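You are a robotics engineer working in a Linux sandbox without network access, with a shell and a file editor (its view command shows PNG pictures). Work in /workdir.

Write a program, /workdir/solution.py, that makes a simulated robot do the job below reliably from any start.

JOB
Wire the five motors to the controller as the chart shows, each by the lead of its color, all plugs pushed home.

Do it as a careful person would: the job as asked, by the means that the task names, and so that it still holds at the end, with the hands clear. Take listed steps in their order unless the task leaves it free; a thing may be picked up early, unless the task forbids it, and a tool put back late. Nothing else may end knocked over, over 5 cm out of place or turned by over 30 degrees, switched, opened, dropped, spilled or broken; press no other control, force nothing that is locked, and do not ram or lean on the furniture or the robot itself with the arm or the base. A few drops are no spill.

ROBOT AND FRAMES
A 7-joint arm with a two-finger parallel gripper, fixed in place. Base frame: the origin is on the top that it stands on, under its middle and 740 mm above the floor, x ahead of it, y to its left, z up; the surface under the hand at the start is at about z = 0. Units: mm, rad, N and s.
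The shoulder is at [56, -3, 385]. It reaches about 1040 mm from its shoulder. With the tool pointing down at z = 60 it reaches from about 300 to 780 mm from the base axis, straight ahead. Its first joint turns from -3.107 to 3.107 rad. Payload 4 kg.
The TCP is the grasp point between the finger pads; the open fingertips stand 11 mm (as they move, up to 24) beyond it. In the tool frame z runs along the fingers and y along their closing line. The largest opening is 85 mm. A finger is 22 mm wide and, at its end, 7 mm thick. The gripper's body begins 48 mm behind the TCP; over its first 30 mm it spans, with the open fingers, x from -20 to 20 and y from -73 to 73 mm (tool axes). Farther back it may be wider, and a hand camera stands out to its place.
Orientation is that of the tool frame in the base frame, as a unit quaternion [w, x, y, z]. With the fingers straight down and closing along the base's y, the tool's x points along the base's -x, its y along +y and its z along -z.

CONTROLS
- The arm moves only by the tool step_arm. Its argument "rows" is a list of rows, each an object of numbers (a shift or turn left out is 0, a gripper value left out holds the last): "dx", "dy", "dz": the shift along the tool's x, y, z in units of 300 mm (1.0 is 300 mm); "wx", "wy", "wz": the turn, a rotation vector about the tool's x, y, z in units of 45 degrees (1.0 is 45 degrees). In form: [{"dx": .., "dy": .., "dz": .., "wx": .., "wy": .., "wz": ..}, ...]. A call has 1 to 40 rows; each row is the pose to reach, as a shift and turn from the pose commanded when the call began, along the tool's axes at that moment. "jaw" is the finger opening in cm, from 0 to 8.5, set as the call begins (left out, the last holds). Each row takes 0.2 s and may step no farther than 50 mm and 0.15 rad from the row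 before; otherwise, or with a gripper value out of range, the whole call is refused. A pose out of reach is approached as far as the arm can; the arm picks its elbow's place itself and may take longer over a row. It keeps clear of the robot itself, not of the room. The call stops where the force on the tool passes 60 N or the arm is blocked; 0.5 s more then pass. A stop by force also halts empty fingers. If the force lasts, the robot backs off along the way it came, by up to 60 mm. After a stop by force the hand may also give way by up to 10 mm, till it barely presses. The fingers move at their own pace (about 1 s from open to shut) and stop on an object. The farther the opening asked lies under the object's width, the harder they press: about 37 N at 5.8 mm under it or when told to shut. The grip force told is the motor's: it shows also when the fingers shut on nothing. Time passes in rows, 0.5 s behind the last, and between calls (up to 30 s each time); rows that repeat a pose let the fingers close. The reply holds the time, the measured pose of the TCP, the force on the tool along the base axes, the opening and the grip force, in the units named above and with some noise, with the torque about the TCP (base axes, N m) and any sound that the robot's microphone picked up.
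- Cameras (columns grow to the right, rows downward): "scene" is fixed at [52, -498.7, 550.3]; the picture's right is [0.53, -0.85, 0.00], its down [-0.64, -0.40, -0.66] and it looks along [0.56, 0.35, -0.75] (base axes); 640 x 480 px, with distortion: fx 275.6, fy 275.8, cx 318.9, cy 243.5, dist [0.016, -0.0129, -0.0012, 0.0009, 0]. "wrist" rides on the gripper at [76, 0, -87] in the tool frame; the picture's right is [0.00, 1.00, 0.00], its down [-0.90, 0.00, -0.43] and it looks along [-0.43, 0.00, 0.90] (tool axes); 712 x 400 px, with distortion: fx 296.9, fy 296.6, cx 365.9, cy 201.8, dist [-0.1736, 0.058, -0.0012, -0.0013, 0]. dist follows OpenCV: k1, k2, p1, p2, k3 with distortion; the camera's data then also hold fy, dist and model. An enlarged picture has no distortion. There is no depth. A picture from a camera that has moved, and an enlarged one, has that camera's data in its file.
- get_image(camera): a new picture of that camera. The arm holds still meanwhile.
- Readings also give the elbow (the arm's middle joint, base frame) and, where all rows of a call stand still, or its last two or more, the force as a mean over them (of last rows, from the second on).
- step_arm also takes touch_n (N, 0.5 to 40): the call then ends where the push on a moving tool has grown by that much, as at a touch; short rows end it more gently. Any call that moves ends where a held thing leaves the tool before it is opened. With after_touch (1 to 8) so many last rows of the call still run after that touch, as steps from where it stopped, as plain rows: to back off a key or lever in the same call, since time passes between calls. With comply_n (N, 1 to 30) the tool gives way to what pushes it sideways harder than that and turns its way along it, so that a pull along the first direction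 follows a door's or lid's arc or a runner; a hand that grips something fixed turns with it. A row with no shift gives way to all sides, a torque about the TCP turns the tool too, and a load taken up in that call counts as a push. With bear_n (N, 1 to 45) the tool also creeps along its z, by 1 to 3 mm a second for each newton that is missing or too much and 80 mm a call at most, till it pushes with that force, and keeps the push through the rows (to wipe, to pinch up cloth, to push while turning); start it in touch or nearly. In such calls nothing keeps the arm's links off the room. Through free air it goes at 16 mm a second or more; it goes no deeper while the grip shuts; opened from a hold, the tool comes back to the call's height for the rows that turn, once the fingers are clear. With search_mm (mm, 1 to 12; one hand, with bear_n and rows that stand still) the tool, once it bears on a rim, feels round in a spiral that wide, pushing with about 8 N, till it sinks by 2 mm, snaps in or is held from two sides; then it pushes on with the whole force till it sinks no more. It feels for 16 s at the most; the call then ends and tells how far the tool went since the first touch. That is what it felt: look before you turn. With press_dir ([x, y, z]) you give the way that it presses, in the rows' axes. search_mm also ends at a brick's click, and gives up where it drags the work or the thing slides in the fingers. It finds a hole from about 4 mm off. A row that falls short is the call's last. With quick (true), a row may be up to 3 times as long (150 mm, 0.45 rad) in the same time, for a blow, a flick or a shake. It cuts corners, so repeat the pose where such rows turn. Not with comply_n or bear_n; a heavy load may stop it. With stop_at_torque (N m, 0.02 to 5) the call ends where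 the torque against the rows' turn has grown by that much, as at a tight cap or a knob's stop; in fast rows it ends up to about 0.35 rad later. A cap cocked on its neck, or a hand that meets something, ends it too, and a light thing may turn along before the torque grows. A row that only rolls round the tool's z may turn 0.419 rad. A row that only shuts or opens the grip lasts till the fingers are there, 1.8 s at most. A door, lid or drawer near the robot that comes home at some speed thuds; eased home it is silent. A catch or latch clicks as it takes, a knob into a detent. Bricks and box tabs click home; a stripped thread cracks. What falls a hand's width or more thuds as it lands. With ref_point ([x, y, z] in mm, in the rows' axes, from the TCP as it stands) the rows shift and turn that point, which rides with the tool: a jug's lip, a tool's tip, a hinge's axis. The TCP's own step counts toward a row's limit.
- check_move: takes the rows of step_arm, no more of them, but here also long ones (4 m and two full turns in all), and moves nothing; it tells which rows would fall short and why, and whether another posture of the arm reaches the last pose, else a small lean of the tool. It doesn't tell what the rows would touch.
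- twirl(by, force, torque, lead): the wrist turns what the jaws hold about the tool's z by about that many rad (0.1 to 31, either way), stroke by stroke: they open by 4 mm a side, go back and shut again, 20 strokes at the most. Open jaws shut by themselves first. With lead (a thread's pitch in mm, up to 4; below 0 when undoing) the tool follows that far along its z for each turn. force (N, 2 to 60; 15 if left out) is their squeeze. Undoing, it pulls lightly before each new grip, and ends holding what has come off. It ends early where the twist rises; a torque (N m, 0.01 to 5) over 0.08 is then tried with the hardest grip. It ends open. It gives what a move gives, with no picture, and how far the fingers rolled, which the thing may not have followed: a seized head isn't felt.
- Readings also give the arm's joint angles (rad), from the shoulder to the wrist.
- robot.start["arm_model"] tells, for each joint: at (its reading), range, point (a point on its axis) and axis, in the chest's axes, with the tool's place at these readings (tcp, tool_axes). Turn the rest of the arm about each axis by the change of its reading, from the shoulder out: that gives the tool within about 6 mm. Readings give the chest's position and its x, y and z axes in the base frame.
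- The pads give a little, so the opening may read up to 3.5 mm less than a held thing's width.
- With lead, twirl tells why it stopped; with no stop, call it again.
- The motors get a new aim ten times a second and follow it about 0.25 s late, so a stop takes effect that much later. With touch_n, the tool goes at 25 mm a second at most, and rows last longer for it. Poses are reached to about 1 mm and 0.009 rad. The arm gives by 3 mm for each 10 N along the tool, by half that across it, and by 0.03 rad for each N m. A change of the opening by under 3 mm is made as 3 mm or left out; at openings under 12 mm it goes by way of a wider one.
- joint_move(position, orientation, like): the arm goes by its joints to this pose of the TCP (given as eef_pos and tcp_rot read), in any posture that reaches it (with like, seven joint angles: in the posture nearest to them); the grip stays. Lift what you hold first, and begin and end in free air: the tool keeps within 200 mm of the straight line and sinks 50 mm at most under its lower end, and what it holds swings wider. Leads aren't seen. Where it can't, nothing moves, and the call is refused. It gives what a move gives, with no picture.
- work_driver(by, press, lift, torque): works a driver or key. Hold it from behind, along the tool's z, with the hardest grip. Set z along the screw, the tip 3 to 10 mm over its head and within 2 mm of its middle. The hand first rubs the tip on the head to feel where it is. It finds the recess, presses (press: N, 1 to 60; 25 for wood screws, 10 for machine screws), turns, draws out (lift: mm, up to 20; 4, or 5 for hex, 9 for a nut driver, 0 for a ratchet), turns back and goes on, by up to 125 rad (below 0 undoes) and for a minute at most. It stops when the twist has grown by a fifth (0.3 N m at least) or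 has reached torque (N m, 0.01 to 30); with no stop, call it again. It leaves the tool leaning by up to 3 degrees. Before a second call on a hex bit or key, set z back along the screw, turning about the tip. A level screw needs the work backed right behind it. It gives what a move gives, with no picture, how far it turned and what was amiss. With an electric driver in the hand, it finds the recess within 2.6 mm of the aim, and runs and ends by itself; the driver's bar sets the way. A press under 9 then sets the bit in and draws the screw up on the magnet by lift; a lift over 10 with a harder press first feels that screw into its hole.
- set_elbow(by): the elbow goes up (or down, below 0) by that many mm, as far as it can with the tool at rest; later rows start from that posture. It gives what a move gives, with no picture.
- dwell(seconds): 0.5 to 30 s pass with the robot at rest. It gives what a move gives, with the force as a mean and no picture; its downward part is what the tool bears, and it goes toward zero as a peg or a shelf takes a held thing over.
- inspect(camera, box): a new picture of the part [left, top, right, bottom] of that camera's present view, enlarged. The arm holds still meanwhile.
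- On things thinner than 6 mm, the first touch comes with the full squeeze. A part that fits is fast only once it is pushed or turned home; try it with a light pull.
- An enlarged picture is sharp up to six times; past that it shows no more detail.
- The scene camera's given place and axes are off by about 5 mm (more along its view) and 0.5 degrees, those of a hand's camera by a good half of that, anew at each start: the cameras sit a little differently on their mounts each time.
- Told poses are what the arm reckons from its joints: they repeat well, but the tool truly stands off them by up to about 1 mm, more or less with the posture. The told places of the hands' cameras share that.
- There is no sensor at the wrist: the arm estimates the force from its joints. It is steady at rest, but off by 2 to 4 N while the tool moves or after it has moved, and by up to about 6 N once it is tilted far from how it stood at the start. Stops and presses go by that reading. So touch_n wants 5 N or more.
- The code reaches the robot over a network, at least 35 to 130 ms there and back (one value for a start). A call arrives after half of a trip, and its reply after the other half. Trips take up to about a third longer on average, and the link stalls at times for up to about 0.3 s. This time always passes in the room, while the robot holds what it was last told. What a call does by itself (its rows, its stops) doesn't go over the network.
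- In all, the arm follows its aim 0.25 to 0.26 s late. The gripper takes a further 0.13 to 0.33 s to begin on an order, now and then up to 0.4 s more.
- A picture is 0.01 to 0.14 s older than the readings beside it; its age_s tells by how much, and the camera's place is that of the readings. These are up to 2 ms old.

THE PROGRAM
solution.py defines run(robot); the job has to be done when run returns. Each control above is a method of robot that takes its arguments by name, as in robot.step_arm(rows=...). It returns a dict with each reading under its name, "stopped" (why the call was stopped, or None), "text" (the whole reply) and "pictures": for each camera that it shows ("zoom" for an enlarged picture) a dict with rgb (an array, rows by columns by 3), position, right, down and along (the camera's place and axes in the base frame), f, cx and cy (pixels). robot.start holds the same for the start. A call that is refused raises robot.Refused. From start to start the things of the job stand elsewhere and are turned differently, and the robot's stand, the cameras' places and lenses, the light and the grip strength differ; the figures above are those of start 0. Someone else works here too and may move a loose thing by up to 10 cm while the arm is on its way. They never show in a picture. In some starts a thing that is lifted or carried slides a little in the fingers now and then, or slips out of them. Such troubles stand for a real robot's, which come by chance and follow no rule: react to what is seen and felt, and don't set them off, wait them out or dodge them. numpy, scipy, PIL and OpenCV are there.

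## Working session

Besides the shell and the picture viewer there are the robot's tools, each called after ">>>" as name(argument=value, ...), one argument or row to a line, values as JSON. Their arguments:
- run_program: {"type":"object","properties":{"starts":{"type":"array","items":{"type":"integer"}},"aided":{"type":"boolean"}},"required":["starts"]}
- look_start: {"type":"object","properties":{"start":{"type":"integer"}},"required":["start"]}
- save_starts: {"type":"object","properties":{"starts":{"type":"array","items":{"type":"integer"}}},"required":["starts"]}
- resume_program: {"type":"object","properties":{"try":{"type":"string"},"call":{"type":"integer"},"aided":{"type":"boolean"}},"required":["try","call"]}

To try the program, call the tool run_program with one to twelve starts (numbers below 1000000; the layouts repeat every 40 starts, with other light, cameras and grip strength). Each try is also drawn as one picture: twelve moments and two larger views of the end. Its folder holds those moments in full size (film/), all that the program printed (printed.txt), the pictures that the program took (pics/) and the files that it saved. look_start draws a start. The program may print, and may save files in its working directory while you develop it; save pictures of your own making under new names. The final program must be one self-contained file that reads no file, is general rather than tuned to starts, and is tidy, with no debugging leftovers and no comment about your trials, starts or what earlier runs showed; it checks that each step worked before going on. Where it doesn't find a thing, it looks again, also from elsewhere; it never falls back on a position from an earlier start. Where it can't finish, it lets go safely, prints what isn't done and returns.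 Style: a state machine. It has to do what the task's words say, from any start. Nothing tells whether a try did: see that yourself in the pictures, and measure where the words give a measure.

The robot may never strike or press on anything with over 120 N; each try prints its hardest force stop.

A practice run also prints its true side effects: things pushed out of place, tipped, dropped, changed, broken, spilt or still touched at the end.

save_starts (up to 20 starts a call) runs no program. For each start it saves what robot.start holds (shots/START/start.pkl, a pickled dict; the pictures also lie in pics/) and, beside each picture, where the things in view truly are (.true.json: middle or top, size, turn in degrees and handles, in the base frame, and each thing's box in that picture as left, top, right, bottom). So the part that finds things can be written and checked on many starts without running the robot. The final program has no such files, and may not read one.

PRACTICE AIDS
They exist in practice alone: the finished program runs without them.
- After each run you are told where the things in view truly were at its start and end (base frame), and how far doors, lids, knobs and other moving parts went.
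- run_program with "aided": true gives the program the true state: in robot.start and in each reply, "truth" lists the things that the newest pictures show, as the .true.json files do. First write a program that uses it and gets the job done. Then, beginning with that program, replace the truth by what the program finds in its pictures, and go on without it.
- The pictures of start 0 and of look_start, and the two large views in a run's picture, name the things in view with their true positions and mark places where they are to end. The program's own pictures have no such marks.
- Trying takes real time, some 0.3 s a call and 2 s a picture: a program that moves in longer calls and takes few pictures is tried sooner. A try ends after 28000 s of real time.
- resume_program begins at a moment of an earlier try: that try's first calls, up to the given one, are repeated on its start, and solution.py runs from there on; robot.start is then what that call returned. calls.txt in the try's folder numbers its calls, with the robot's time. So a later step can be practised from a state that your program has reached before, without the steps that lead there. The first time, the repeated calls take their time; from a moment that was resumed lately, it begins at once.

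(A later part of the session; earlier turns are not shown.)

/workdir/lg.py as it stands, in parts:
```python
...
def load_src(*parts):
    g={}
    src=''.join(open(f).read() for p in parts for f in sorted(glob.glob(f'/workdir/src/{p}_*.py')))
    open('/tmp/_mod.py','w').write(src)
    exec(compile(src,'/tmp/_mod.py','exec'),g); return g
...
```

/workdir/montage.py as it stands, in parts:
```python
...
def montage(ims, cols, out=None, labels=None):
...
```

>>> run_program(
  starts=[120,121,122,123,124,125,126,127,128,129,130,131],
)

```text
start 120: the program ran to its end; ended at 2175 s after 1190 calls; force stops 0; side effects: none; picture: runs/033_start120/film.png
truly, at the start (base frame, mm): red motor lead middle [297.0, -508.0, 3.0]; red plug middle [371.0, -451.0, 6.0], turned -71.0 degrees; red plug middle [391.0, -507.0, 6.0], turned -71.0 degrees; green motor lead middle [193.0, -339.0, 9.0]; green plug middle [201.0, -241.0, 6.0], turned -22.0 degrees; green plug middle [257.0, -263.0, 6.0], turned -22.0 degrees; blue motor lead middle [386.0, -654.0, 3.0]; blue plug middle [466.0, -606.0, 6.0], turned -77.0 degrees; blue plug middle [479.0, -664.0, 6.0], turned -77.0 degrees; yellow motor lead middle [44.0, -238.0, 3.0]; yellow plug middle [94.0, -159.0, 6.0], turned -51.0 degrees; yellow plug middle [132.0, -205.0, 6.0], turned -51.0 degrees; orange motor lead middle [165.0, -398.0, 3.0]; orange plug middle [239.0, -341.0, 6.0], turned -71.0 degrees; orange plug middle [259.0, -398.0, 6.0], turned -71.0 degrees; wiring chart middle [536.0, -257.0, 133.0], turned -52.0 degrees
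truly, at the end (base frame, mm): red motor lead middle [161.0, -277.0, 31.0]; red plug middle [280.0, -277.0, 34.0], turned 135.0 degrees; red plug middle [178.0, -190.0, 34.0], turned 135.0 degrees; green motor lead middle [209.0, -343.0, 19.0]; green plug middle [224.0, -236.0, 34.0], turned -45.0 degrees; green plug middle [307.0, -304.0, 34.0], turned -45.0 degrees; blue motor lead middle [319.0, -439.0, 18.0]; blue plug middle [334.0, -331.0, 34.0], turned -45.0 degrees; blue plug middle [429.0, -441.0, 34.0], turned -45.0 degrees; yellow motor lead middle [360.0, -482.0, 18.0]; yellow plug middle [361.0, -358.0, 34.0], turned -44.0 degrees; yellow plug middle [475.0, -487.0, 34.0], turned -46.0 degrees; orange motor lead middle [385.0, -491.0, 23.0]; orange plug middle [388.0, -384.0, 34.0], turned -45.0 degrees; orange plug middle [521.0, -533.0, 33.0], turned -45.0 degrees; wiring chart middle [536.0, -257.0, 133.0], turned -52.0 degrees

start 121: the program ran to its end; ended at 843 s after 472 calls; force stops 0; side effects: none; picture: runs/033_start121/film.png
truly, at the start (base frame, mm): red motor lead middle [450.0, 37.0, 4.0]; red plug middle [522.0, -23.0, 6.0], turned -148.0 degrees; red plug middle [471.0, -55.0, 6.0], turned -148.0 degrees; green motor lead middle [746.0, 65.0, 3.0]; green plug middle [740.0, -26.0, 6.0], turned 146.0 degrees; green plug middle [690.0, 7.0, 6.0], turned 146.0 degrees; blue motor lead middle [365.0, 43.0, 4.0]; blue plug middle [356.0, -52.0, 7.0], turned 156.0 degrees; blue plug middle [301.0, -25.0, 6.0], turned 156.0 degrees; yellow motor lead middle [793.0, 141.0, 0.0]; yellow plug middle [830.0, 55.0, 6.0], turned -175.0 degrees; yellow plug middle [770.0, 50.0, 6.0], turned -175.0 degrees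; orange motor lead middle [622.0, -1.0, 3.0]; orange plug middle [677.0, -82.0, 6.0], turned -170.0 degrees; orange plug middle [618.0, -92.0, 6.0], turned -170.0 degrees
truly, at the end (base frame, mm): red motor lead middle [768.0, -11.0, 17.0]; red plug middle [840.0, -91.0, 35.0], turned -180.0 degrees; red plug middle [706.0, -102.0, 34.0], turned 180.0 degrees; green motor lead middle [708.0, -17.0, 15.0]; green plug middle [775.0, -91.0, 34.0], turned -180.0 degrees; green plug middle [668.0, -102.0, 34.0], turned 180.0 degrees; blue motor lead middle [560.0, -12.0, 16.0]; blue plug middle [485.0, -91.0, 34.0], turned -1.0 degrees; blue plug middle [630.0, -102.0, 34.0], turned 0.0 degrees; yellow motor lead middle [509.0, -13.0, 15.0]; yellow plug middle [592.0, -102.0, 34.0], turned -179.0 degrees; yellow plug middle [420.0, -91.0, 34.0], turned 179.0 degrees; orange motor lead middle [454.0, -16.0, 15.0]; orange plug middle [554.0, -102.0, 34.0], turned -179.0 degrees; orange plug middle [355.0, -91.0, 34.0], turned 179.0 degrees; wiring chart middle [709.0, -371.0, 133.0], turned -173.0 degrees

start 122: the program ran to its end; ended at 675 s after 365 calls; force stops 0; side effects: none; picture: runs/033_start122/film.png
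truly, at the start (base frame, mm): red motor lead middle [550.0, 343.0, 4.0]; red plug middle [488.0, 412.0, 6.0], turned 24.0 degrees; red plug middle [542.0, 437.0, 6.0], turned 23.0 degrees; green motor lead middle [399.0, 124.0, 3.0]; green plug middle [345.0, 200.0, 6.0], turned 16.0 degrees; green plug middle [403.0, 218.0, 6.0], turned 16.0 degrees; blue motor lead middle [676.0, 455.0, 3.0]; blue plug middle [608.0, 519.0, 6.0], turned 28.0 degrees; blue plug middle [661.0, 547.0, 6.0], turned 28.0 degrees; yellow motor lead middle [359.0, 53.0, 4.0]; yellow plug middle [279.0, 104.0, 6.0], turned 39.0 degrees; yellow plug middle [327.0, 140.0, 6.0], turned 39.0 degrees; orange motor lead middle [510.0, 292.0, 3.0]; orange plug middle [420.0, 311.0, 6.0], turned 59.0 degrees; orange plug middle [447.0, 363.0, 7.0], turned 58.0 degrees; wiring chart middle [311.0, 536.0, 133.0], turned 36.0 degrees
truly, at the end (base frame, mm): red motor lead middle [366.0, 169.0, 17.0]; red plug middle [261.0, 178.0, 34.0], turned 45.0 degrees; red plug middle [348.0, 280.0, 34.0], turned 45.0 degrees; green motor lead middle [402.0, 204.0, 15.0]; green plug middle [306.0, 224.0, 34.0], turned 45.0 degrees; green plug middle [374.0, 307.0, 34.0], turned 44.0 degrees; blue motor lead middle [514.0, 319.0, 14.0]; blue plug middle [401.0, 334.0, 34.0], turned 46.0 degrees; blue plug middle [511.0, 429.0, 34.0], turned 44.0 degrees; yellow motor lead middle [550.0, 357.0, 16.0]; yellow plug middle [428.0, 361.0, 34.0], turned 45.0 degrees; yellow plug middle [557.0, 475.0, 34.0], turned 45.0 degrees; orange motor lead middle [582.0, 394.0, 20.0]; orange plug middle [603.0, 521.0, 34.0], turned -135.0 degrees; orange plug middle [455.0, 388.0, 34.0], turned -134.0 degrees; wiring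 chart middle [311.0, 536.0, 133.0], turned 36.0 degrees

start 123: the program ran to its end; ended at 813 s after 434 calls; force stops 0; side effects: none; picture: runs/033_start123/film.png
truly, at the start (base frame, mm): red motor lead middle [341.0, -521.0, 4.0]; red plug middle [435.0, -485.0, 6.0], turned -87.0 degrees; red plug middle [426.0, -558.0, 6.0], turned -92.0 degrees; green motor lead middle [192.0, -334.0, 3.0]; green plug middle [210.0, -242.0, 6.0], turned -30.0 degrees; green plug middle [262.0, -272.0, 6.0], turned -30.0 degrees; blue motor lead middle [486.0, -715.0, 3.0]; blue plug middle [465.0, -624.0, 6.0], turned -6.0 degrees; blue plug middle [525.0, -630.0, 6.0], turned -6.0 degrees; yellow motor lead middle [-31.0, -262.0, 3.0]; yellow plug middle [33.0, -194.0, 6.0], turned -62.0 degrees; yellow plug middle [61.0, -247.0, 6.0], turned -62.0 degrees; orange motor lead middle [315.0, -524.0, 3.0]; orange plug middle [297.0, -436.0, 6.0], turned -8.0 degrees; orange plug middle [356.0, -436.0, 6.0], turned -8.0 degrees
truly, at the end (base frame, mm): red motor lead middle [169.0, -296.0, 16.0]; red plug middle [178.0, -190.0, 34.0], turned -45.0 degrees; red plug middle [280.0, -277.0, 34.0], turned -46.0 degrees; green motor lead middle [207.0, -334.0, 15.0]; green plug middle [224.0, -236.0, 34.0], turned -45.0 degrees; green plug middle [307.0, -304.0, 34.0], turned -45.0 degrees; blue motor lead middle [319.0, -444.0, 15.0]; blue plug middle [334.0, -331.0, 34.0], turned -43.0 degrees; blue plug middle [429.0, -441.0, 34.0], turned -45.0 degrees; yellow motor lead middle [355.0, -477.0, 15.0]; yellow plug middle [361.0, -358.0, 34.0], turned -44.0 degrees; yellow plug middle [475.0, -487.0, 34.0], turned -46.0 degrees; orange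 motor lead middle [395.0, -511.0, 19.0]; orange plug middle [521.0, -533.0, 34.0], turned 135.0 degrees; orange plug middle [388.0, -384.0, 34.0], turned 135.0 degrees; wiring chart middle [473.0, -77.0, 133.0], turned -37.0 degrees

start 124: the program ran to its end; ended at 761 s after 430 calls; force stops 0; side effects: none; picture: runs/033_start124/film.png
truly, at the start (base frame, mm): red motor lead middle [678.0, -138.0, 3.0]; red plug middle [703.0, -47.0, 6.0], turned -34.0 degrees; red plug middle [752.0, -81.0, 6.0], turned -34.0 degrees; green motor lead middle [465.0, -67.0, 3.0]; green plug middle [442.0, 24.0, 6.0], turned -3.0 degrees; green plug middle [501.0, 19.0, 6.0], turned -5.0 degrees; blue motor lead middle [883.0, -168.0, 2.0]; blue plug middle [841.0, -84.0, 6.0], turned 8.0 degrees; blue plug middle [900.0, -76.0, 6.0], turned 8.0 degrees; yellow motor lead middle [369.0, -106.0, 4.0]; yellow plug middle [336.0, -2.0, 6.0], turned 6.0 degrees; yellow plug middle [425.0, -33.0, 10.0], turned -14.0 degrees; orange motor lead middle [560.0, -116.0, 4.0]; orange plug middle [540.0, -28.0, 6.0], turned -8.0 degrees; orange plug middle [619.0, -28.0, 6.0], turned -20.0 degrees
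truly, at the end (base frame, mm): red motor lead middle [429.0, -40.0, 16.0]; red plug middle [360.0, 41.0, 34.0], turned 2.0 degrees; red plug middle [494.0, 52.0, 34.0], turned -1.0 degrees; green motor lead middle [478.0, -39.0, 16.0]; green plug middle [425.0, 41.0, 34.0], turned 1.0 degrees; green plug middle [532.0, 52.0, 34.0], turned 0.0 degrees; blue motor lead middle [663.0, -23.0, 21.0]; blue plug middle [570.0, 52.0, 34.0], turned 0.0 degrees; blue plug middle [715.0, 41.0, 34.0], turned 0.0 degrees; yellow motor lead middle [691.0, -38.0, 15.0]; yellow plug middle [608.0, 52.0, 34.0], turned 0.0 degrees; yellow plug middle [780.0, 41.0, 34.0], turned 0.0 degrees; orange motor lead middle [741.0, -31.0, 13.0]; orange plug middle [646.0, 52.0, 34.0], turned 1.0 degrees; orange plug middle [845.0, 41.0, 34.0], turned 0.0 degrees; wiring chart middle [550.0, 257.0, 133.0], turned -5.0 degrees

start 125: the program ran to its end; ended at 617 s after 358 calls; force stops 0; side effects: none; picture: runs/033_start125/film.png
truly, at the start (base frame, mm): red motor lead middle [303.0, -589.0, 3.0]; red plug middle [339.0, -502.0, 6.0], turned -41.0 degrees; red plug middle [384.0, -541.0, 6.0], turned -41.0 degrees; green motor lead middle [136.0, -364.0, 3.0]; green plug middle [147.0, -271.0, 6.0], turned -26.0 degrees; green plug middle [201.0, -297.0, 6.0], turned -26.0 degrees; blue motor lead middle [449.0, -596.0, 3.0]; blue plug middle [533.0, -553.0, 6.0], turned -81.0 degrees; blue plug middle [542.0, -613.0, 6.0], turned -81.0 degrees; yellow motor lead middle [-31.0, -282.0, 2.0]; yellow plug middle [44.0, -226.0, 6.0], turned -72.0 degrees; yellow plug middle [63.0, -283.0, 6.0], turned -72.0 degrees; orange motor lead middle [360.0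, -516.0, 3.0]; orange plug middle [381.0, -424.0, 6.0], turned -32.0 degrees; orange plug middle [432.0, -456.0, 6.0], turned -32.0 degrees
truly, at the end (base frame, mm): red motor lead middle [168.0, -295.0, 16.0]; red plug middle [178.0, -190.0, 34.0], turned -44.0 degrees; red plug middle [281.0, -277.0, 34.0], turned -45.0 degrees; green motor lead middle [206.0, -333.0, 15.0]; green plug middle [224.0, -236.0, 34.0], turned -45.0 degrees; green plug middle [307.0, -304.0, 34.0], turned -45.0 degrees; blue motor lead middle [320.0, -445.0, 16.0]; blue plug middle [334.0, -331.0, 34.0], turned -45.0 degrees; blue plug middle [429.0, -441.0, 34.0], turned -45.0 degrees; yellow motor lead middle [358.0, -479.0, 15.0]; yellow plug middle [361.0, -358.0, 34.0], turned -44.0 degrees; yellow plug middle [475.0, -487.0, 34.0], turned -46.0 degrees; orange motor lead middle [396.0, -512.0, 15.0]; orange plug middle [388.0, -384.0, 34.0], turned -45.0 degrees; orange plug middle [521.0, -533.0, 34.0], turned -45.0 degrees; wiring chart middle [577.0, -189.0, 133.0], turned -59.0 degrees

start 126: the program ran to its end; ended at 728 s after 392 calls; force stops 0; side effects: none; picture: runs/033_start126/film.png
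truly, at the start (base frame, mm): red motor lead middle [679.0, -239.0, 3.0]; red plug middle [675.0, -145.0, 6.0], turned -16.0 degrees; red plug middle [733.0, -162.0, 6.0], turned -16.0 degrees; green motor lead middle [393.0, -277.0, 4.0]; green plug middle [354.0, -191.0, 6.0], turned 5.0 degrees; green plug middle [414.0, -186.0, 6.0], turned 5.0 degrees; blue motor lead middle [876.0, -207.0, 3.0]; blue plug middle [826.0, -128.0, 6.0], turned 14.0 degrees; blue plug middle [884.0, -114.0, 6.0], turned 14.0 degrees; yellow motor lead middle [211.0, -151.0, 3.0]; yellow plug middle [152.0, -78.0, 6.0], turned 21.0 degrees; yellow plug middle [208.0, -57.0, 6.0], turned 21.0 degrees; orange motor lead middle [455.0, -250.0, 3.0]; orange plug middle [461.0, -156.0, 6.0], turned -23.0 degrees; orange plug middle [517.0, -179.0, 6.0], turned -23.0 degrees; wiring chart middle [574.0, 154.0, 133.0], turned -4.0 degrees
truly, at the end (base frame, mm): red motor lead middle [381.0, -189.0, 16.0]; red plug middle [310.0, -109.0, 34.0], turned 1.0 degrees; red plug middle [444.0, -98.0, 34.0], turned 0.0 degrees; green motor lead middle [427.0, -190.0, 16.0]; green plug middle [375.0, -109.0, 34.0], turned 0.0 degrees; green plug middle [481.0, -98.0, 34.0], turned -2.0 degrees; blue motor lead middle [589.0, -188.0, 15.0]; blue plug middle [520.0, -98.0, 34.0], turned 1.0 degrees; blue plug middle [665.0, -109.0, 34.0], turned 0.0 degrees; yellow motor lead middle [640.0, -186.0, 15.0]; yellow plug middle [558.0, -98.0, 34.0], turned 0.0 degrees; yellow plug middle [730.0, -109.0, 35.0], turned 0.0 degrees; orange motor lead middle [691.0, -183.0, 15.0]; orange plug middle [596.0, -98.0, 34.0], turned 1.0 degrees; orange plug middle [795.0, -109.0, 34.0], turned 0.0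 degrees; wiring chart middle [574.0, 154.0, 133.0], turned -4.0 degrees

start 127: the program ran to its end; ended at 82 s after 34 calls; force stops 0; side effects: none; picture: runs/033_start127/film.png
truly, at the start (base frame, mm): red motor lead middle [669.0, -238.0, 4.0]; red plug middle [676.0, -145.0, 6.0], turned -23.0 degrees; red plug middle [732.0, -167.0, 7.0], turned -23.0 degrees; green motor lead middle [450.0, -249.0, 3.0]; green plug middle [399.0, -171.0, 6.0], turned 14.0 degrees; green plug middle [456.0, -156.0, 6.0], turned 15.0 degrees; blue motor lead middle [700.0, -161.0, 3.0]; blue plug middle [714.0, -68.0, 6.0], turned -27.0 degrees; blue plug middle [768.0, -96.0, 6.0], turned -27.0 degrees; yellow motor lead middle [245.0, -173.0, 3.0]; yellow plug middle [245.0, -79.0, 6.0], turned -18.0 degrees; yellow plug middle [302.0, -98.0, 6.0], turned -18.0 degrees; orange motor lead middle [521.0, -148.0, 3.0]; orange plug middle [454.0, -81.0, 6.0], turned 28.0 degrees; orange plug middle [508.0, -55.0, 6.0], turned 26.0 degrees
truly, at the end (base frame, mm): red motor lead middle [669.0, -238.0, 4.0]; red plug middle [676.0, -145.0, 6.0], turned -23.0 degrees; red plug middle [732.0, -167.0, 7.0], turned -23.0 degrees; green motor lead middle [450.0, -249.0, 3.0]; green plug middle [399.0, -171.0, 6.0], turned 14.0 degrees; green plug middle [456.0, -156.0, 6.0], turned 15.0 degrees; blue motor lead middle [700.0, -161.0, 3.0]; blue plug middle [714.0, -68.0, 6.0], turned -27.0 degrees; blue plug middle [768.0, -96.0, 6.0], turned -27.0 degrees; yellow motor lead middle [245.0, -173.0, 3.0]; yellow plug middle [245.0, -79.0, 6.0], turned -18.0 degrees; yellow plug middle [302.0, -98.0, 6.0], turned -18.0 degrees; orange motor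 lead middle [521.0, -148.0, 3.0]; orange plug middle [454.0, -81.0, 6.0], turned 28.0 degrees; orange plug middle [508.0, -55.0, 6.0], turned 26.0 degrees
The controller and the motors were not found.
Not done: no lead is plugged in.

start 128: the program ran to its end; ended at 653 s after 364 calls; force stops 0; side effects: none; picture: runs/033_start128/film.png
truly, at the start (base frame, mm): red motor lead middle [645.0, 434.0, 3.0]; red plug middle [552.0, 447.0, 6.0], turned 63.0 degrees; red plug middle [579.0, 501.0, 6.0], turned 63.0 degrees; green motor lead middle [432.0, 129.0, 4.0]; green plug middle [359.0, 192.0, 6.0], turned 32.0 degrees; green plug middle [417.0, 221.0, 6.0], turned 28.0 degrees; blue motor lead middle [759.0, 419.0, 3.0]; blue plug middle [700.0, 492.0, 6.0], turned 20.0 degrees; blue plug middle [756.0, 513.0, 6.0], turned 20.0 degrees; yellow motor lead middle [345.0, 111.0, 3.0]; yellow plug middle [252.0, 125.0, 6.0], turned 63.0 degrees; yellow plug middle [280.0, 178.0, 6.0], turned 63.0 degrees; orange motor lead middle [548.0, 257.0, 3.0]; orange plug middle [468.0, 306.0, 6.0], turned 40.0 degrees; orange plug middle [514.0, 344.0, 6.0], turned 40.0 degrees; wiring chart middle [155.0, 508.0, 133.0], turned 55.0 degrees
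truly, at the end (base frame, mm): red motor lead middle [367.0, 169.0, 18.0]; red plug middle [261.0, 178.0, 34.0], turned 46.0 degrees; red plug middle [348.0, 280.0, 34.0], turned 44.0 degrees; green motor lead middle [404.0, 206.0, 15.0]; green plug middle [307.0, 224.0, 34.0], turned 46.0 degrees; green plug middle [374.0, 307.0, 34.0], turned 45.0 degrees; blue motor lead middle [514.0, 319.0, 15.0]; blue plug middle [401.0, 334.0, 34.0], turned 45.0 degrees; blue plug middle [512.0, 429.0, 34.0], turned 45.0 degrees; yellow motor lead middle [549.0, 357.0, 14.0]; yellow plug middle [428.0, 361.0, 34.0], turned 46.0 degrees; yellow plug middle [557.0, 475.0, 34.0], turned 44.0 degrees; orange motor lead middle [581.0, 396.0, 13.0]; orange plug middle [455.0, 388.0, 34.0], turned 46.0 degrees; orange plug middle [603.0, 521.0, 34.0], turned 45.0 degrees

start 129: the program ran to its end; ended at 1337 s after 736 calls; force stops 0; side effects: none; picture: runs/033_start129/film.png
truly, at the start (base frame, mm): red motor lead middle [671.0, -118.0, 9.0]; red plug middle [682.0, -20.0, 6.0], turned -24.0 degrees; red plug middle [737.0, -45.0, 6.0], turned -24.0 degrees; green motor lead middle [484.0, -131.0, 3.0]; green plug middle [414.0, -69.0, 6.0], turned 30.0 degrees; green plug middle [465.0, -39.0, 6.0], turned 30.0 degrees; blue motor lead middle [922.0, -185.0, 3.0]; blue plug middle [888.0, -97.0, 6.0], turned 2.0 degrees; blue plug middle [948.0, -95.0, 6.0], turned 2.0 degrees; yellow motor lead middle [360.0, -102.0, 3.0]; yellow plug middle [338.0, -14.0, 6.0], turned 4.0 degrees; yellow plug middle [398.0, -11.0, 6.0], turned 4.0 degrees; orange motor lead middle [648.0, -176.0, 3.0]; orange plug middle [590.0, -102.0, 6.0], turned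 19.0 degrees; orange plug middle [647.0, -82.0, 6.0], turned 19.0 degrees
truly, at the end (base frame, mm): red motor lead middle [431.0, -94.0, 19.0]; red plug middle [360.0, -9.0, 34.0], turned 1.0 degrees; red plug middle [494.0, 2.0, 34.0], turned -1.0 degrees; green motor lead middle [481.0, -90.0, 15.0]; green plug middle [425.0, -9.0, 34.0], turned 1.0 degrees; green plug middle [532.0, 2.0, 34.0], turned 0.0 degrees; blue motor lead middle [642.0, -89.0, 17.0]; blue plug middle [570.0, 2.0, 34.0], turned 0.0 degrees; blue plug middle [715.0, -9.0, 33.0], turned -1.0 degrees; yellow motor lead middle [683.0, -87.0, 14.0]; yellow plug middle [608.0, 2.0, 34.0], turned 0.0 degrees; yellow plug middle [780.0, -9.0, 34.0], turned 0.0 degrees; orange motor lead middle [744.0, -82.0, 14.0]; orange plug middle [646.0, 2.0, 34.0], turned 1.0 degrees; orange plug middle [845.0, -9.0, 34.0], turned 0.0 degrees

start 130: the program ran to its end; ended at 824 s after 444 calls; force stops 0; side effects: none; picture: runs/033_start130/film.png
truly, at the start (base frame, mm): red motor lead middle [761.0, -170.0, 3.0]; red plug middle [713.0, -90.0, 6.0], turned 12.0 degrees; red plug middle [772.0, -77.0, 6.0], turned 12.0 degrees; green motor lead middle [322.0, -170.0, 4.0]; green plug middle [331.0, -77.0, 6.0], turned -24.0 degrees; green plug middle [386.0, -100.0, 6.0], turned -23.0 degrees; blue motor lead middle [891.0, -188.0, 3.0]; blue plug middle [825.0, -121.0, 6.0], turned 25.0 degrees; blue plug middle [879.0, -95.0, 6.0], turned 25.0 degrees; yellow motor lead middle [223.0, -154.0, 4.0]; yellow plug middle [165.0, -80.0, 6.0], turned 20.0 degrees; yellow plug middle [221.0, -60.0, 6.0], turned 19.0 degrees; orange motor lead middle [525.0, -210.0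, 3.0]; orange plug middle [476.0, -130.0, 6.0], turned 13.0 degrees; orange plug middle [535.0, -116.0, 6.0], turned 13.0 degrees
truly, at the end (base frame, mm): red motor lead middle [377.0, -141.0, 19.0]; red plug middle [310.0, -59.0, 34.0], turned 1.0 degrees; red plug middle [444.0, -48.0, 34.0], turned -1.0 degrees; green motor lead middle [429.0, -141.0, 16.0]; green plug middle [375.0, -59.0, 34.0], turned 0.0 degrees; green plug middle [482.0, -48.0, 34.0], turned -1.0 degrees; blue motor lead middle [590.0, -138.0, 15.0]; blue plug middle [520.0, -48.0, 34.0], turned 0.0 degrees; blue plug middle [665.0, -59.0, 34.0], turned -1.0 degrees; yellow motor lead middle [645.0, -136.0, 13.0]; yellow plug middle [558.0, -48.0, 34.0], turned 0.0 degrees; yellow plug middle [730.0, -59.0, 34.0], turned -1.0 degrees; orange motor lead middle [693.0, -133.0, 16.0]; orange plug middle [596.0, -48.0, 34.0], turned 0.0 degrees; orange plug middle [795.0, -59.0, 34.0], turned -1.0 degrees

start 131: the program ran to its end; ended at 681 s after 371 calls; force stops 0; side effects: none; picture: runs/033_start131/film.png
truly, at the start (base frame, mm): red motor lead middle [681.0, -257.0, 3.0]; red plug middle [682.0, -163.0, 6.0], turned -19.0 degrees; red plug middle [739.0, -183.0, 6.0], turned -19.0 degrees; green motor lead middle [372.0, -202.0, 3.0]; green plug middle [403.0, -113.0, 6.0], turned -38.0 degrees; green plug middle [451.0, -150.0, 6.0], turned -38.0 degrees; blue motor lead middle [867.0, -202.0, 3.0]; blue plug middle [832.0, -114.0, 6.0], turned 3.0 degrees; blue plug middle [892.0, -111.0, 6.0], turned 3.0 degrees; yellow motor lead middle [236.0, -326.0, 2.0]; yellow plug middle [261.0, -235.0, 6.0], turned -34.0 degrees; yellow plug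 middle [310.0, -269.0, 6.0], turned -34.0 degrees; orange motor lead middle [538.0, -239.0, 3.0]; orange plug middle [511.0, -149.0, 6.0], turned -2.0 degrees; orange plug middle [571.0, -151.0, 6.0], turned -2.0 degrees
truly, at the end (base frame, mm): red motor lead middle [378.0, -190.0, 17.0]; red plug middle [310.0, -109.0, 34.0], turned 1.0 degrees; red plug middle [444.0, -98.0, 34.0], turned -1.0 degrees; green motor lead middle [429.0, -190.0, 14.0]; green plug middle [375.0, -109.0, 34.0], turned 0.0 degrees; green plug middle [482.0, -98.0, 34.0], turned -1.0 degrees; blue motor lead middle [591.0, -189.0, 18.0]; blue plug middle [665.0, -109.0, 34.0], turned 180.0 degrees; blue plug middle [520.0, -98.0, 34.0], turned -179.0 degrees; yellow motor lead middle [642.0, -186.0, 15.0]; yellow plug middle [558.0, -98.0, 34.0], turned 0.0 degrees; yellow plug middle [730.0, -109.0, 34.0], turned 0.0 degrees; orange motor lead middle [690.0, -182.0, 14.0]; orange plug middle [596.0, -98.0, 34.0], turned 1.0 degrees; orange plug middle [795.0, -109.0, 34.0], turned -1.0 degrees; wiring chart middle [437.0, 127.0, 133.0], turned 8.0 degrees
```

```bash
cd /workdir && md5sum solution.py && cat runs/033_start127/calls.txt | cut -c1-150; ls runs/033_start127/pics | head -50; cat lg.py montage.py
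```

```text
2ae7a5431dc629bfe39ff2606cb49459  solution.py
1 1.9 s step_arm
2 5.1 s step_arm
3 5.1 s get_image
4 7.5 s step_arm
5 7.6 s get_image
6 12.8 s step_arm
7 12.8 s get_image
8 16.7 s step_arm
9 16.8 s get_image
10 22.2 s step_arm
11 22.2 s get_image
12 27.9 s step_arm
13 30.0 s step_arm
14 30.1 s get_image
15 35.5 s step_arm
16 35.5 s get_image
17 41.0 s step_arm
18 41.0 s get_image
19 46.4 s step_arm
20 46.5 s get_image
21 52.2 s step_arm
22 56.4 s step_arm
23 56.4 s get_image
24 61.6 s step_arm
25 61.7 s get_image
26 70.3 s step_arm
27 71.4 s step_arm
28 71.5 s get_image
29 73.0 s step_arm
30 73.0 s get_image
31 77.0 s step_arm
32 77.0 s get_image
33 82.1 s step_arm
34 82.1 s get_image
000_scene.json
000_scene.png
000_wrist.json
000_wrist.png
004_wrist.json
004_wrist.png
006_wrist.json
006_wrist.png
009_wrist.json
009_wrist.png
011_wrist.json
011_wrist.png
014_wrist.json
014_wrist.png
018_wrist.json
018_wrist.png
021_wrist.json
021_wrist.png
024_wrist.json
024_wrist.png
027_wrist.json
027_wrist.png
031_wrist.json
031_wrist.png
034_wrist.json
034_wrist.png
038_wrist.json
038_wrist.png
040_wrist.json
040_wrist.png
043_wrist.json
043_wrist.png
046_wrist.json
046_wrist.png
import pickle, cv2, numpy as np, glob, sys
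def load_src(*parts):
    g={}
    src=''.join(open(f).read() for p in parts for f in sorted(glob.glob(f'/workdir/src/{p}_*.py')))
    open('/tmp/_mod.py','w').write(src)
    exec(compile(src,'/tmp/_mod.py','exec'),g); return g
def load_log(d):
    L=pickle.load(open(f'/workdir/runs/{d}/log.pkl','rb'))
    for e in L['log']:
        if 'pic' in e: e['pic']['rgb']=cv2.imdecode(e['pic']['rgb'],1)
    return L
np.set_printoptions(suppress=True,linewidth=170)
def draw(G,v,pose,im,col=(255,255,255),k=1):
    pts,_,_=G['plug_outline'](v,pose,99)
    for p in v.project(pose.out(pts)): cv2.circle(im,tuple(np.round(((p+.5)*k-.5)*8).astype(int)),10,col,-1,cv2.LINE_AA,shift=3)
import cv2, numpy as np, sys
def montage(ims, cols, out=None, labels=None):
    h=max(i.shape[0] for i in ims); w=max(i.shape[1] for i in ims)
    rows=(len(ims)+cols-1)//cols
    M=np.zeros((rows*h,cols*w,3),np.uint8)
    for k,i in enumerate(ims):
        if i.ndim==2: i=cv2.cvtColor(i,cv2.COLOR_GRAY2BGR)
        r,c=divmod(k,cols); M[r*h:r*h+i.shape[0],c*w:c*w+i.shape[1]]=i
        if labels: cv2.putText(M,str(labels[k]),(c*w+4,r*h+18),0,0.6,(0,255,255),2)
    if out: cv2.imwrite(out,M)
    return M
if __name__=='__main__':
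    out=sys.argv[1]; cols=int(sys.argv[2]); sc=float(sys.argv[3])
    ims=[cv2.resize(cv2.imread(f),None,fx=sc,fy=sc,interpolation=cv2.INTER_AREA if sc<1 else cv2.INTER_CUBIC) for f in sys.argv[4:]]
    montage(ims,cols,out,[f.split('/')[1]+' '+f.split('/')[-1][:-4] for f in sys.argv[4:]])
```

View /workdir/runs/033_start127/film.png

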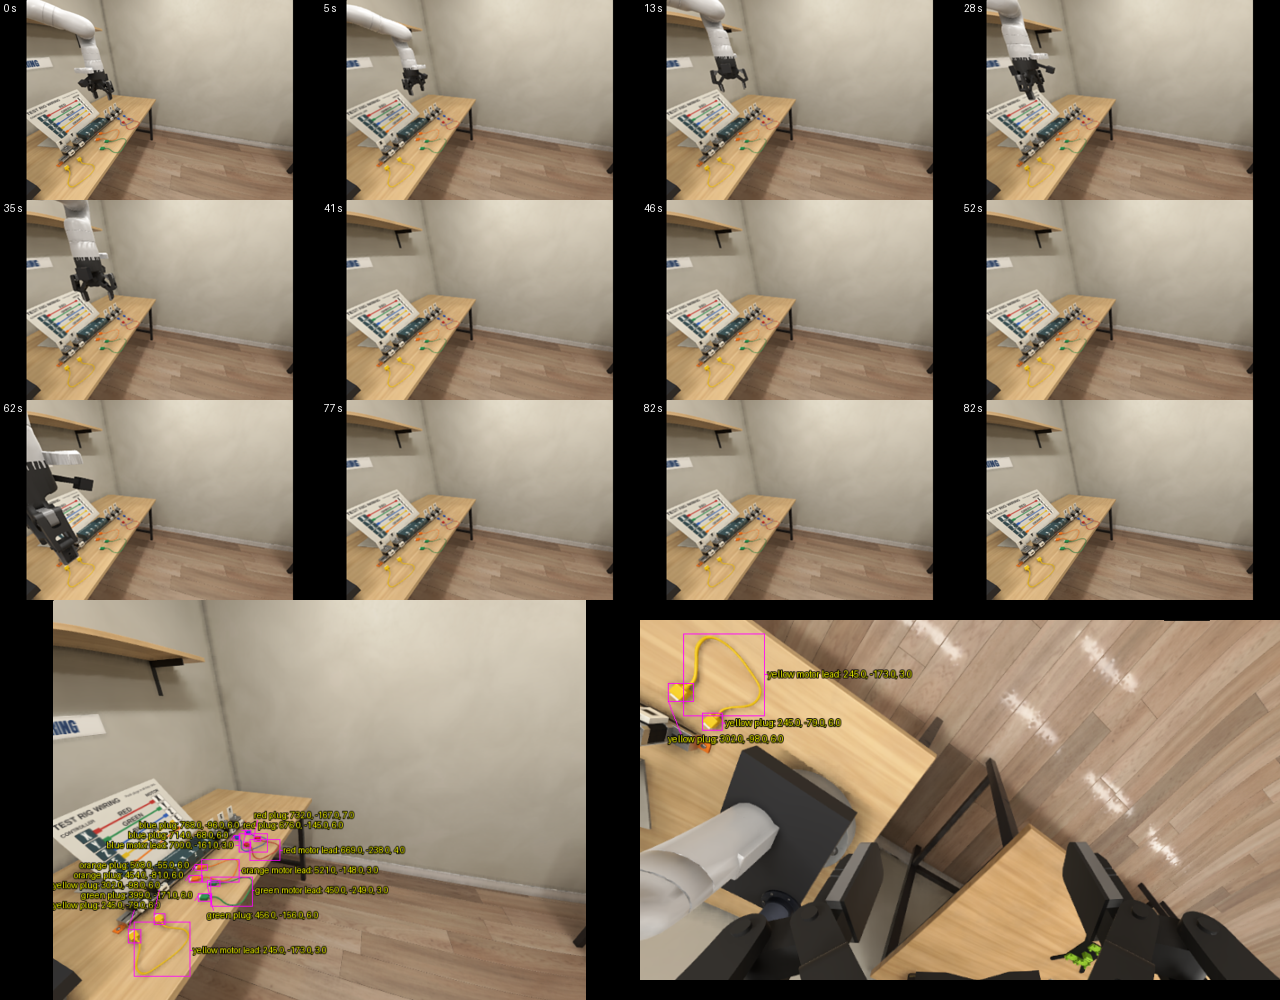

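```bash
cd /workdir && cat > t_find.py <<'EOF'
import sys,json,glob
from lg import *
from montage import montage
G=load_src('a','b','c')
def pic(f):
    j=json.load(open(f[:-4]+'.json')); j['rgb']=cv2.imread(f)[...,::-1].copy(); return j
if __name__=='__main__':
    ims=[]
    for f in sorted(glob.glob(f'runs/{sys.argv[1]}/pics/*.png'))[:int(sys.argv[2])]:
        v=G['colour_maps'](G['View'](pic(f)),np.ones(3)); r=G['find_rig'](v)
        if r:
            s,p=r[0]; place=np.array([[*p.p[:2],G['heading_of'](p.R[:,0])]])
            print(f[-13:],'%.2f'%s,np.round(place[0],2),'2nd %.2f'%r[1][0],[round(float(G['match'](v,[(n,1,q)],place)[0]),2) for n,w,q in G['RIG_LOOKS']])
        else: print(f[-13:],None)
        ims+=[cv2.resize(v.rgb[...,::-1],(534,300)),cv2.resize((v.maps['teal']*255).astype(np.uint8),(534,300))]
    montage(ims[2:8],2,'v/w.png')
EOF
cat runs/033_start127/pics/004_wrist.json | head -c 600; echo; python t_find.py 033_start127 8; python t_find.py 031_start47 3 >/tmp/o; cat /tmp/o;  python t_find.py 033_start127 8 >/dev/null
```

```text
{"position": [547.4, -176.4, 426.9], "right": [-0.9995, -0.0323, 0.0039], "down": [-0.0275, 0.9038, 0.4271], "along": [-0.0172, 0.4268, -0.9042], "f": 296.9, "cx": 365.9, "cy": 201.8, "fy": 296.6, "dist": [-0.1736, 0.058, -0.0012, -0.0013, 0], "model": "radial", "age_s": 0.016}
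000_scene.png 3.66 [512.5  -52.5    0.03] 2nd 2.42 [0.85, 0.03, 0.77, 0.97, 0.37, 0.01, 0.0, 0.89]
000_wrist.png 2.58 [516.5  -32.5    0.04] 2nd 2.20 [1.0, 0.08, 1.0, 0.7, 0.1, 0.0, 0.61, 0.04]
004_wrist.png 2.41 [518.   -33.5   -0.04] 2nd 2.06 [0.99, 0.13, 1.0, 0.95, 0.34, 0.0, 0.91, 0.04]
006_wrist.png 2.55 [518.   -37.5    0.02] 2nd 2.00 [1.0, 0.07, 0.99, 0.92, 0.16, 0.0, 0.94, 0.04]
009_wrist.png 1.94 [-362.     64.      0.01] 2nd 1.92 [0.83, 0.42, 1.0, 0.97, 0.97, 0.0, 0.36, 0.06]
011_wrist.png 2.28 [317.27 249.73   2.47] 2nd 2.24 [0.92, 0.33, 0.8, 0.96, 0.86, 0.0, 0.1, 0.0]
014_wrist.png 2.21 [516.    54.     3.14] 2nd 2.12 [1.0, 0.18, 0.46, 0.69, 0.75, 0.0, 0.15, 0.0]
018_wrist.png 2.38 [515.5  -39.    -0.01] 2nd 2.11 [1.0, 0.15, 0.98, 0.79, 0.19, 0.0, 0.9, 0.07]
000_scene.png 3.72 [514.   -42.5   -0.02] 2nd 2.68 [0.95, 0.05, 0.99, 0.77, 0.37, 0.0, 0.0, 0.89]
000_wrist.png 3.60 [518.   -26.    -0.01] 2nd 2.67 [0.94, 0.0, 0.96, 0.59, 0.16, 0.0, 0.0, 0.82]
003_wrist.png 4.05 [519.5  -32.     0.03] 2nd 3.07 [0.99, 0.0, 1.0, 0.97, 0.42, 0.0, 0.0, 0.92]
```

View /workdir/v/w.png

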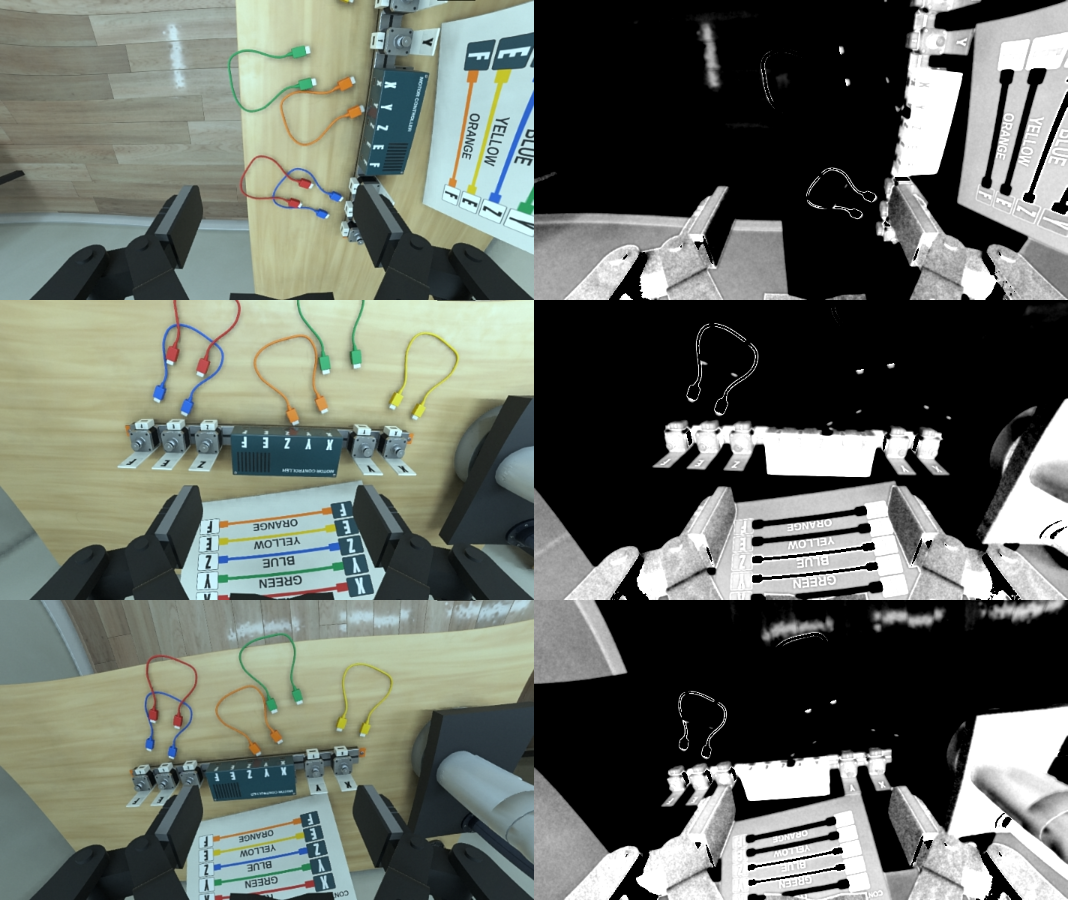

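>>> save_starts(
  starts=[127,1001,1002,1003,1004,1005,1006,1007,1008,1009,1010,1011,1012,1013,1014,1015,1016,1017,1018,1019],
)

```text
shots/127: start.pkl, pics/000_scene.true.json, pics/000_wrist.true.json
shots/1001: start.pkl, pics/000_scene.true.json, pics/000_wrist.true.json
shots/1002: start.pkl, pics/000_scene.true.json, pics/000_wrist.true.json
shots/1003: start.pkl, pics/000_scene.true.json, pics/000_wrist.true.json
shots/1004: start.pkl, pics/000_scene.true.json, pics/000_wrist.true.json
shots/1005: start.pkl, pics/000_scene.true.json, pics/000_wrist.true.json
shots/1006: start.pkl, pics/000_scene.true.json, pics/000_wrist.true.json
shots/1007: start.pkl, pics/000_scene.true.json, pics/000_wrist.true.json
shots/1008: start.pkl, pics/000_scene.true.json, pics/000_wrist.true.json
shots/1009: start.pkl, pics/000_scene.true.json, pics/000_wrist.true.json
shots/1010: start.pkl, pics/000_scene.true.json, pics/000_wrist.true.json
shots/1011: start.pkl, pics/000_scene.true.json, pics/000_wrist.true.json
shots/1012: start.pkl, pics/000_scene.true.json, pics/000_wrist.true.json
shots/1013: start.pkl, pics/000_scene.true.json, pics/000_wrist.true.json
shots/1014: start.pkl, pics/000_scene.true.json, pics/000_wrist.true.json
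shots/1015: start.pkl, pics/000_scene.true.json, pics/000_wrist.true.json
shots/1016: start.pkl, pics/000_scene.true.json, pics/000_wrist.true.json
shots/1017: start.pkl, pics/000_scene.true.json, pics/000_wrist.true.json
shots/1018: start.pkl, pics/000_scene.true.json, pics/000_wrist.true.json
shots/1019: start.pkl, pics/000_scene.true.json, pics/000_wrist.true.json
```

```bash
cd /workdir && ls shots | tr '\n' ' '; ls shots/127 shots/127/pics; cat t_rig.py | head -30; python -c "
import pickle; r=pickle.load(open('rigs.pkl','rb')); print(type(r), len(r), list(r.items())[:2] if isinstance(r,dict) else r[:2])"
```

```text
0 1 10 1001 1002 1003 1004 1005 1006 1007 1008 1009 1010 1011 1012 1013 1014 1015 1016 1017 1018 1019 11 12 127 13 14 15 16 17 18 19 2 20 21 22 23 24 25 26 27 28 29 3 30 31 32 33 34 35 36 37 38 39 4 5 6 7 8 9 shots/127:
pics
start.pkl

shots/127/pics:
000_scene.json
000_scene.png
000_scene.true.json
000_wrist.json
000_wrist.png
000_wrist.true.json
for f in ['a_geom','b_colour','c_rig']: exec(open(f'src/{f}.py').read())
import pickle,time
R=pickle.load(open('rigs.pkl','rb'))
for s in range(40):
    d=pickle.load(open(f'shots/{s}/start.pkl','rb')); out=[]
    for c in ['scene','wrist']:
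        t=time.time(); v=colour_maps(View(d['pictures'][c]),np.ones(3)); F=find_rig(v)
        if not F: out.append('none'); continue
        sc,p=F[0]; other=[a for a,q in F if np.linalg.norm(q.p-p.p)>40 or abs(wrap(heading_of(q.R[:,0])-heading_of(p.R[:,0])))>.3]
        out.append('%.2f (%.2f) d=%3.0f %4.0f'%(sc,max(other+[0]),np.linalg.norm(p.p[:2]-R[s][:2]),np.degrees(wrap(heading_of(p.R[:,0])-R[s][2]))))
    print(s,*out,end=' | ' if s%2==0 else '\n')
print(time.time()-t)
L=pickle.load(open('runs/004_start0/log.pkl','rb'))
t=time.time();rig,e,n=calibrate([View(L[i]['pic']) for i in [12,13,14,15]],flat_pose(346,-324,np.radians(-44)));print(rig.p,np.degrees(heading_of(rig.R[:,0])),e.round(4),n,time.time()-t)
<class 'dict'> 40 [(0, array([ 348.68553386, -329.40556912,    5.50042727])), (1, array([ 636.67553811, -118.47940838,    3.13177948]))]
```

>>> save_starts(
  starts=[1020,1021,1022,1023,1024,1025,1026,1027,1028,1029,1030,1031,1032,1033,1034,1035,1036,1037,1038,1039],
)

```text
shots/1020: start.pkl, pics/000_scene.true.json, pics/000_wrist.true.json
shots/1021: start.pkl, pics/000_scene.true.json, pics/000_wrist.true.json
shots/1022: start.pkl, pics/000_scene.true.json, pics/000_wrist.true.json
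shots/1023: start.pkl, pics/000_scene.true.json, pics/000_wrist.true.json
shots/1024: start.pkl, pics/000_scene.true.json, pics/000_wrist.true.json
shots/1025: start.pkl, pics/000_scene.true.json, pics/000_wrist.true.json
shots/1026: start.pkl, pics/000_scene.true.json, pics/000_wrist.true.json
shots/1027: start.pkl, pics/000_scene.true.json, pics/000_wrist.true.json
shots/1028: start.pkl, pics/000_scene.true.json, pics/000_wrist.true.json
shots/1029: start.pkl, pics/000_scene.true.json, pics/000_wrist.true.json
shots/1030: start.pkl, pics/000_scene.true.json, pics/000_wrist.true.json
shots/1031: start.pkl, pics/000_scene.true.json, pics/000_wrist.true.json
shots/1032: start.pkl, pics/000_scene.true.json, pics/000_wrist.true.json
shots/1033: start.pkl, pics/000_scene.true.json, pics/000_wrist.true.json
shots/1034: start.pkl, pics/000_scene.true.json, pics/000_wrist.true.json
shots/1035: start.pkl, pics/000_scene.true.json, pics/000_wrist.true.json
shots/1036: start.pkl, pics/000_scene.true.json, pics/000_wrist.true.json
shots/1037: start.pkl, pics/000_scene.true.json, pics/000_wrist.true.json
shots/1038: start.pkl, pics/000_scene.true.json, pics/000_wrist.true.json
shots/1039: start.pkl, pics/000_scene.true.json, pics/000_wrist.true.json
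```

>>> save_starts(
  starts=[1040,1041,1042,1043,1044,1045,1046,1047,1048,1049,1050,1051,1052,1053,1054,1055,1056,1057,1058,1059],
)

```text
shots/1040: start.pkl, pics/000_scene.true.json, pics/000_wrist.true.json
shots/1041: start.pkl, pics/000_scene.true.json, pics/000_wrist.true.json
shots/1042: start.pkl, pics/000_scene.true.json, pics/000_wrist.true.json
shots/1043: start.pkl, pics/000_scene.true.json, pics/000_wrist.true.json
shots/1044: start.pkl, pics/000_scene.true.json, pics/000_wrist.true.json
shots/1045: start.pkl, pics/000_scene.true.json, pics/000_wrist.true.json
shots/1046: start.pkl, pics/000_scene.true.json, pics/000_wrist.true.json
shots/1047: start.pkl, pics/000_scene.true.json, pics/000_wrist.true.json
shots/1048: start.pkl, pics/000_scene.true.json, pics/000_wrist.true.json
shots/1049: start.pkl, pics/000_scene.true.json, pics/000_wrist.true.json
shots/1050: start.pkl, pics/000_scene.true.json, pics/000_wrist.true.json
shots/1051: start.pkl, pics/000_scene.true.json, pics/000_wrist.true.json
shots/1052: start.pkl, pics/000_scene.true.json, pics/000_wrist.true.json
shots/1053: start.pkl, pics/000_scene.true.json, pics/000_wrist.true.json
shots/1054: start.pkl, pics/000_scene.true.json, pics/000_wrist.true.json
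shots/1055: start.pkl, pics/000_scene.true.json, pics/000_wrist.true.json
shots/1056: start.pkl, pics/000_scene.true.json, pics/000_wrist.true.json
shots/1057: start.pkl, pics/000_scene.true.json, pics/000_wrist.true.json
shots/1058: start.pkl, pics/000_scene.true.json, pics/000_wrist.true.json
shots/1059: start.pkl, pics/000_scene.true.json, pics/000_wrist.true.json
```

>>> save_starts(
  starts=[1060,1061,1062,1063,1064,1065,1066,1067,1068,1069,1070,1071,1072,1073,1074,1075,1076,1077,1078,1079],
)

```text
shots/1060: start.pkl, pics/000_scene.true.json, pics/000_wrist.true.json
shots/1061: start.pkl, pics/000_scene.true.json, pics/000_wrist.true.json
shots/1062: start.pkl, pics/000_scene.true.json, pics/000_wrist.true.json
shots/1063: start.pkl, pics/000_scene.true.json, pics/000_wrist.true.json
shots/1064: start.pkl, pics/000_scene.true.json, pics/000_wrist.true.json
shots/1065: start.pkl, pics/000_scene.true.json, pics/000_wrist.true.json
shots/1066: start.pkl, pics/000_scene.true.json, pics/000_wrist.true.json
shots/1067: start.pkl, pics/000_scene.true.json, pics/000_wrist.true.json
shots/1068: start.pkl, pics/000_scene.true.json, pics/000_wrist.true.json
shots/1069: start.pkl, pics/000_scene.true.json, pics/000_wrist.true.json
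shots/1070: start.pkl, pics/000_scene.true.json, pics/000_wrist.true.json
shots/1071: start.pkl, pics/000_scene.true.json, pics/000_wrist.true.json
shots/1072: start.pkl, pics/000_scene.true.json, pics/000_wrist.true.json
shots/1073: start.pkl, pics/000_scene.true.json, pics/000_wrist.true.json
shots/1074: start.pkl, pics/000_scene.true.json, pics/000_wrist.true.json
shots/1075: start.pkl, pics/000_scene.true.json, pics/000_wrist.true.json
shots/1076: start.pkl, pics/000_scene.true.json, pics/000_wrist.true.json
shots/1077: start.pkl, pics/000_scene.true.json, pics/000_wrist.true.json
shots/1078: start.pkl, pics/000_scene.true.json, pics/000_wrist.true.json
shots/1079: start.pkl, pics/000_scene.true.json, pics/000_wrist.true.json
```

>>> save_starts(
  starts=[1080,1081,1082,1083,1084,1085,1086,1087,1088,1089,1090,1091,1092,1093,1094,1095,1096,1097,1098,1099],
)

```text
shots/1080: start.pkl, pics/000_scene.true.json, pics/000_wrist.true.json
shots/1081: start.pkl, pics/000_scene.true.json, pics/000_wrist.true.json
shots/1082: start.pkl, pics/000_scene.true.json, pics/000_wrist.true.json
shots/1083: start.pkl, pics/000_scene.true.json, pics/000_wrist.true.json
shots/1084: start.pkl, pics/000_scene.true.json, pics/000_wrist.true.json
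shots/1085: start.pkl, pics/000_scene.true.json, pics/000_wrist.true.json
shots/1086: start.pkl, pics/000_scene.true.json, pics/000_wrist.true.json
shots/1087: start.pkl, pics/000_scene.true.json, pics/000_wrist.true.json
shots/1088: start.pkl, pics/000_scene.true.json, pics/000_wrist.true.json
shots/1089: start.pkl, pics/000_scene.true.json, pics/000_wrist.true.json
shots/1090: start.pkl, pics/000_scene.true.json, pics/000_wrist.true.json
shots/1091: start.pkl, pics/000_scene.true.json, pics/000_wrist.true.json
shots/1092: start.pkl, pics/000_scene.true.json, pics/000_wrist.true.json
shots/1093: start.pkl, pics/000_scene.true.json, pics/000_wrist.true.json
shots/1094: start.pkl, pics/000_scene.true.json, pics/000_wrist.true.json
shots/1095: start.pkl, pics/000_scene.true.json, pics/000_wrist.true.json
shots/1096: start.pkl, pics/000_scene.true.json, pics/000_wrist.true.json
shots/1097: start.pkl, pics/000_scene.true.json, pics/000_wrist.true.json
shots/1098: start.pkl, pics/000_scene.true.json, pics/000_wrist.true.json
shots/1099: start.pkl, pics/000_scene.true.json, pics/000_wrist.true.json
```

>>> save_starts(
  starts=[1100,1101,1102,1103,1104,1105,1106,1107,1108,1109,1110,1111,1112,1113,1114,1115,1116,1117,1118,1119],
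)

```text
shots/1100: start.pkl, pics/000_scene.true.json, pics/000_wrist.true.json
shots/1101: start.pkl, pics/000_scene.true.json, pics/000_wrist.true.json
shots/1102: start.pkl, pics/000_scene.true.json, pics/000_wrist.true.json
shots/1103: start.pkl, pics/000_scene.true.json, pics/000_wrist.true.json
shots/1104: start.pkl, pics/000_scene.true.json, pics/000_wrist.true.json
shots/1105: start.pkl, pics/000_scene.true.json, pics/000_wrist.true.json
shots/1106: start.pkl, pics/000_scene.true.json, pics/000_wrist.true.json
shots/1107: start.pkl, pics/000_scene.true.json, pics/000_wrist.true.json
shots/1108: start.pkl, pics/000_scene.true.json, pics/000_wrist.true.json
shots/1109: start.pkl, pics/000_scene.true.json, pics/000_wrist.true.json
shots/1110: start.pkl, pics/000_scene.true.json, pics/000_wrist.true.json
shots/1111: start.pkl, pics/000_scene.true.json, pics/000_wrist.true.json
shots/1112: start.pkl, pics/000_scene.true.json, pics/000_wrist.true.json
shots/1113: start.pkl, pics/000_scene.true.json, pics/000_wrist.true.json
shots/1114: start.pkl, pics/000_scene.true.json, pics/000_wrist.true.json
shots/1115: start.pkl, pics/000_scene.true.json, pics/000_wrist.true.json
shots/1116: start.pkl, pics/000_scene.true.json, pics/000_wrist.true.json
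shots/1117: start.pkl, pics/000_scene.true.json, pics/000_wrist.true.json
shots/1118: start.pkl, pics/000_scene.true.json, pics/000_wrist.true.json
shots/1119: start.pkl, pics/000_scene.true.json, pics/000_wrist.true.json
```

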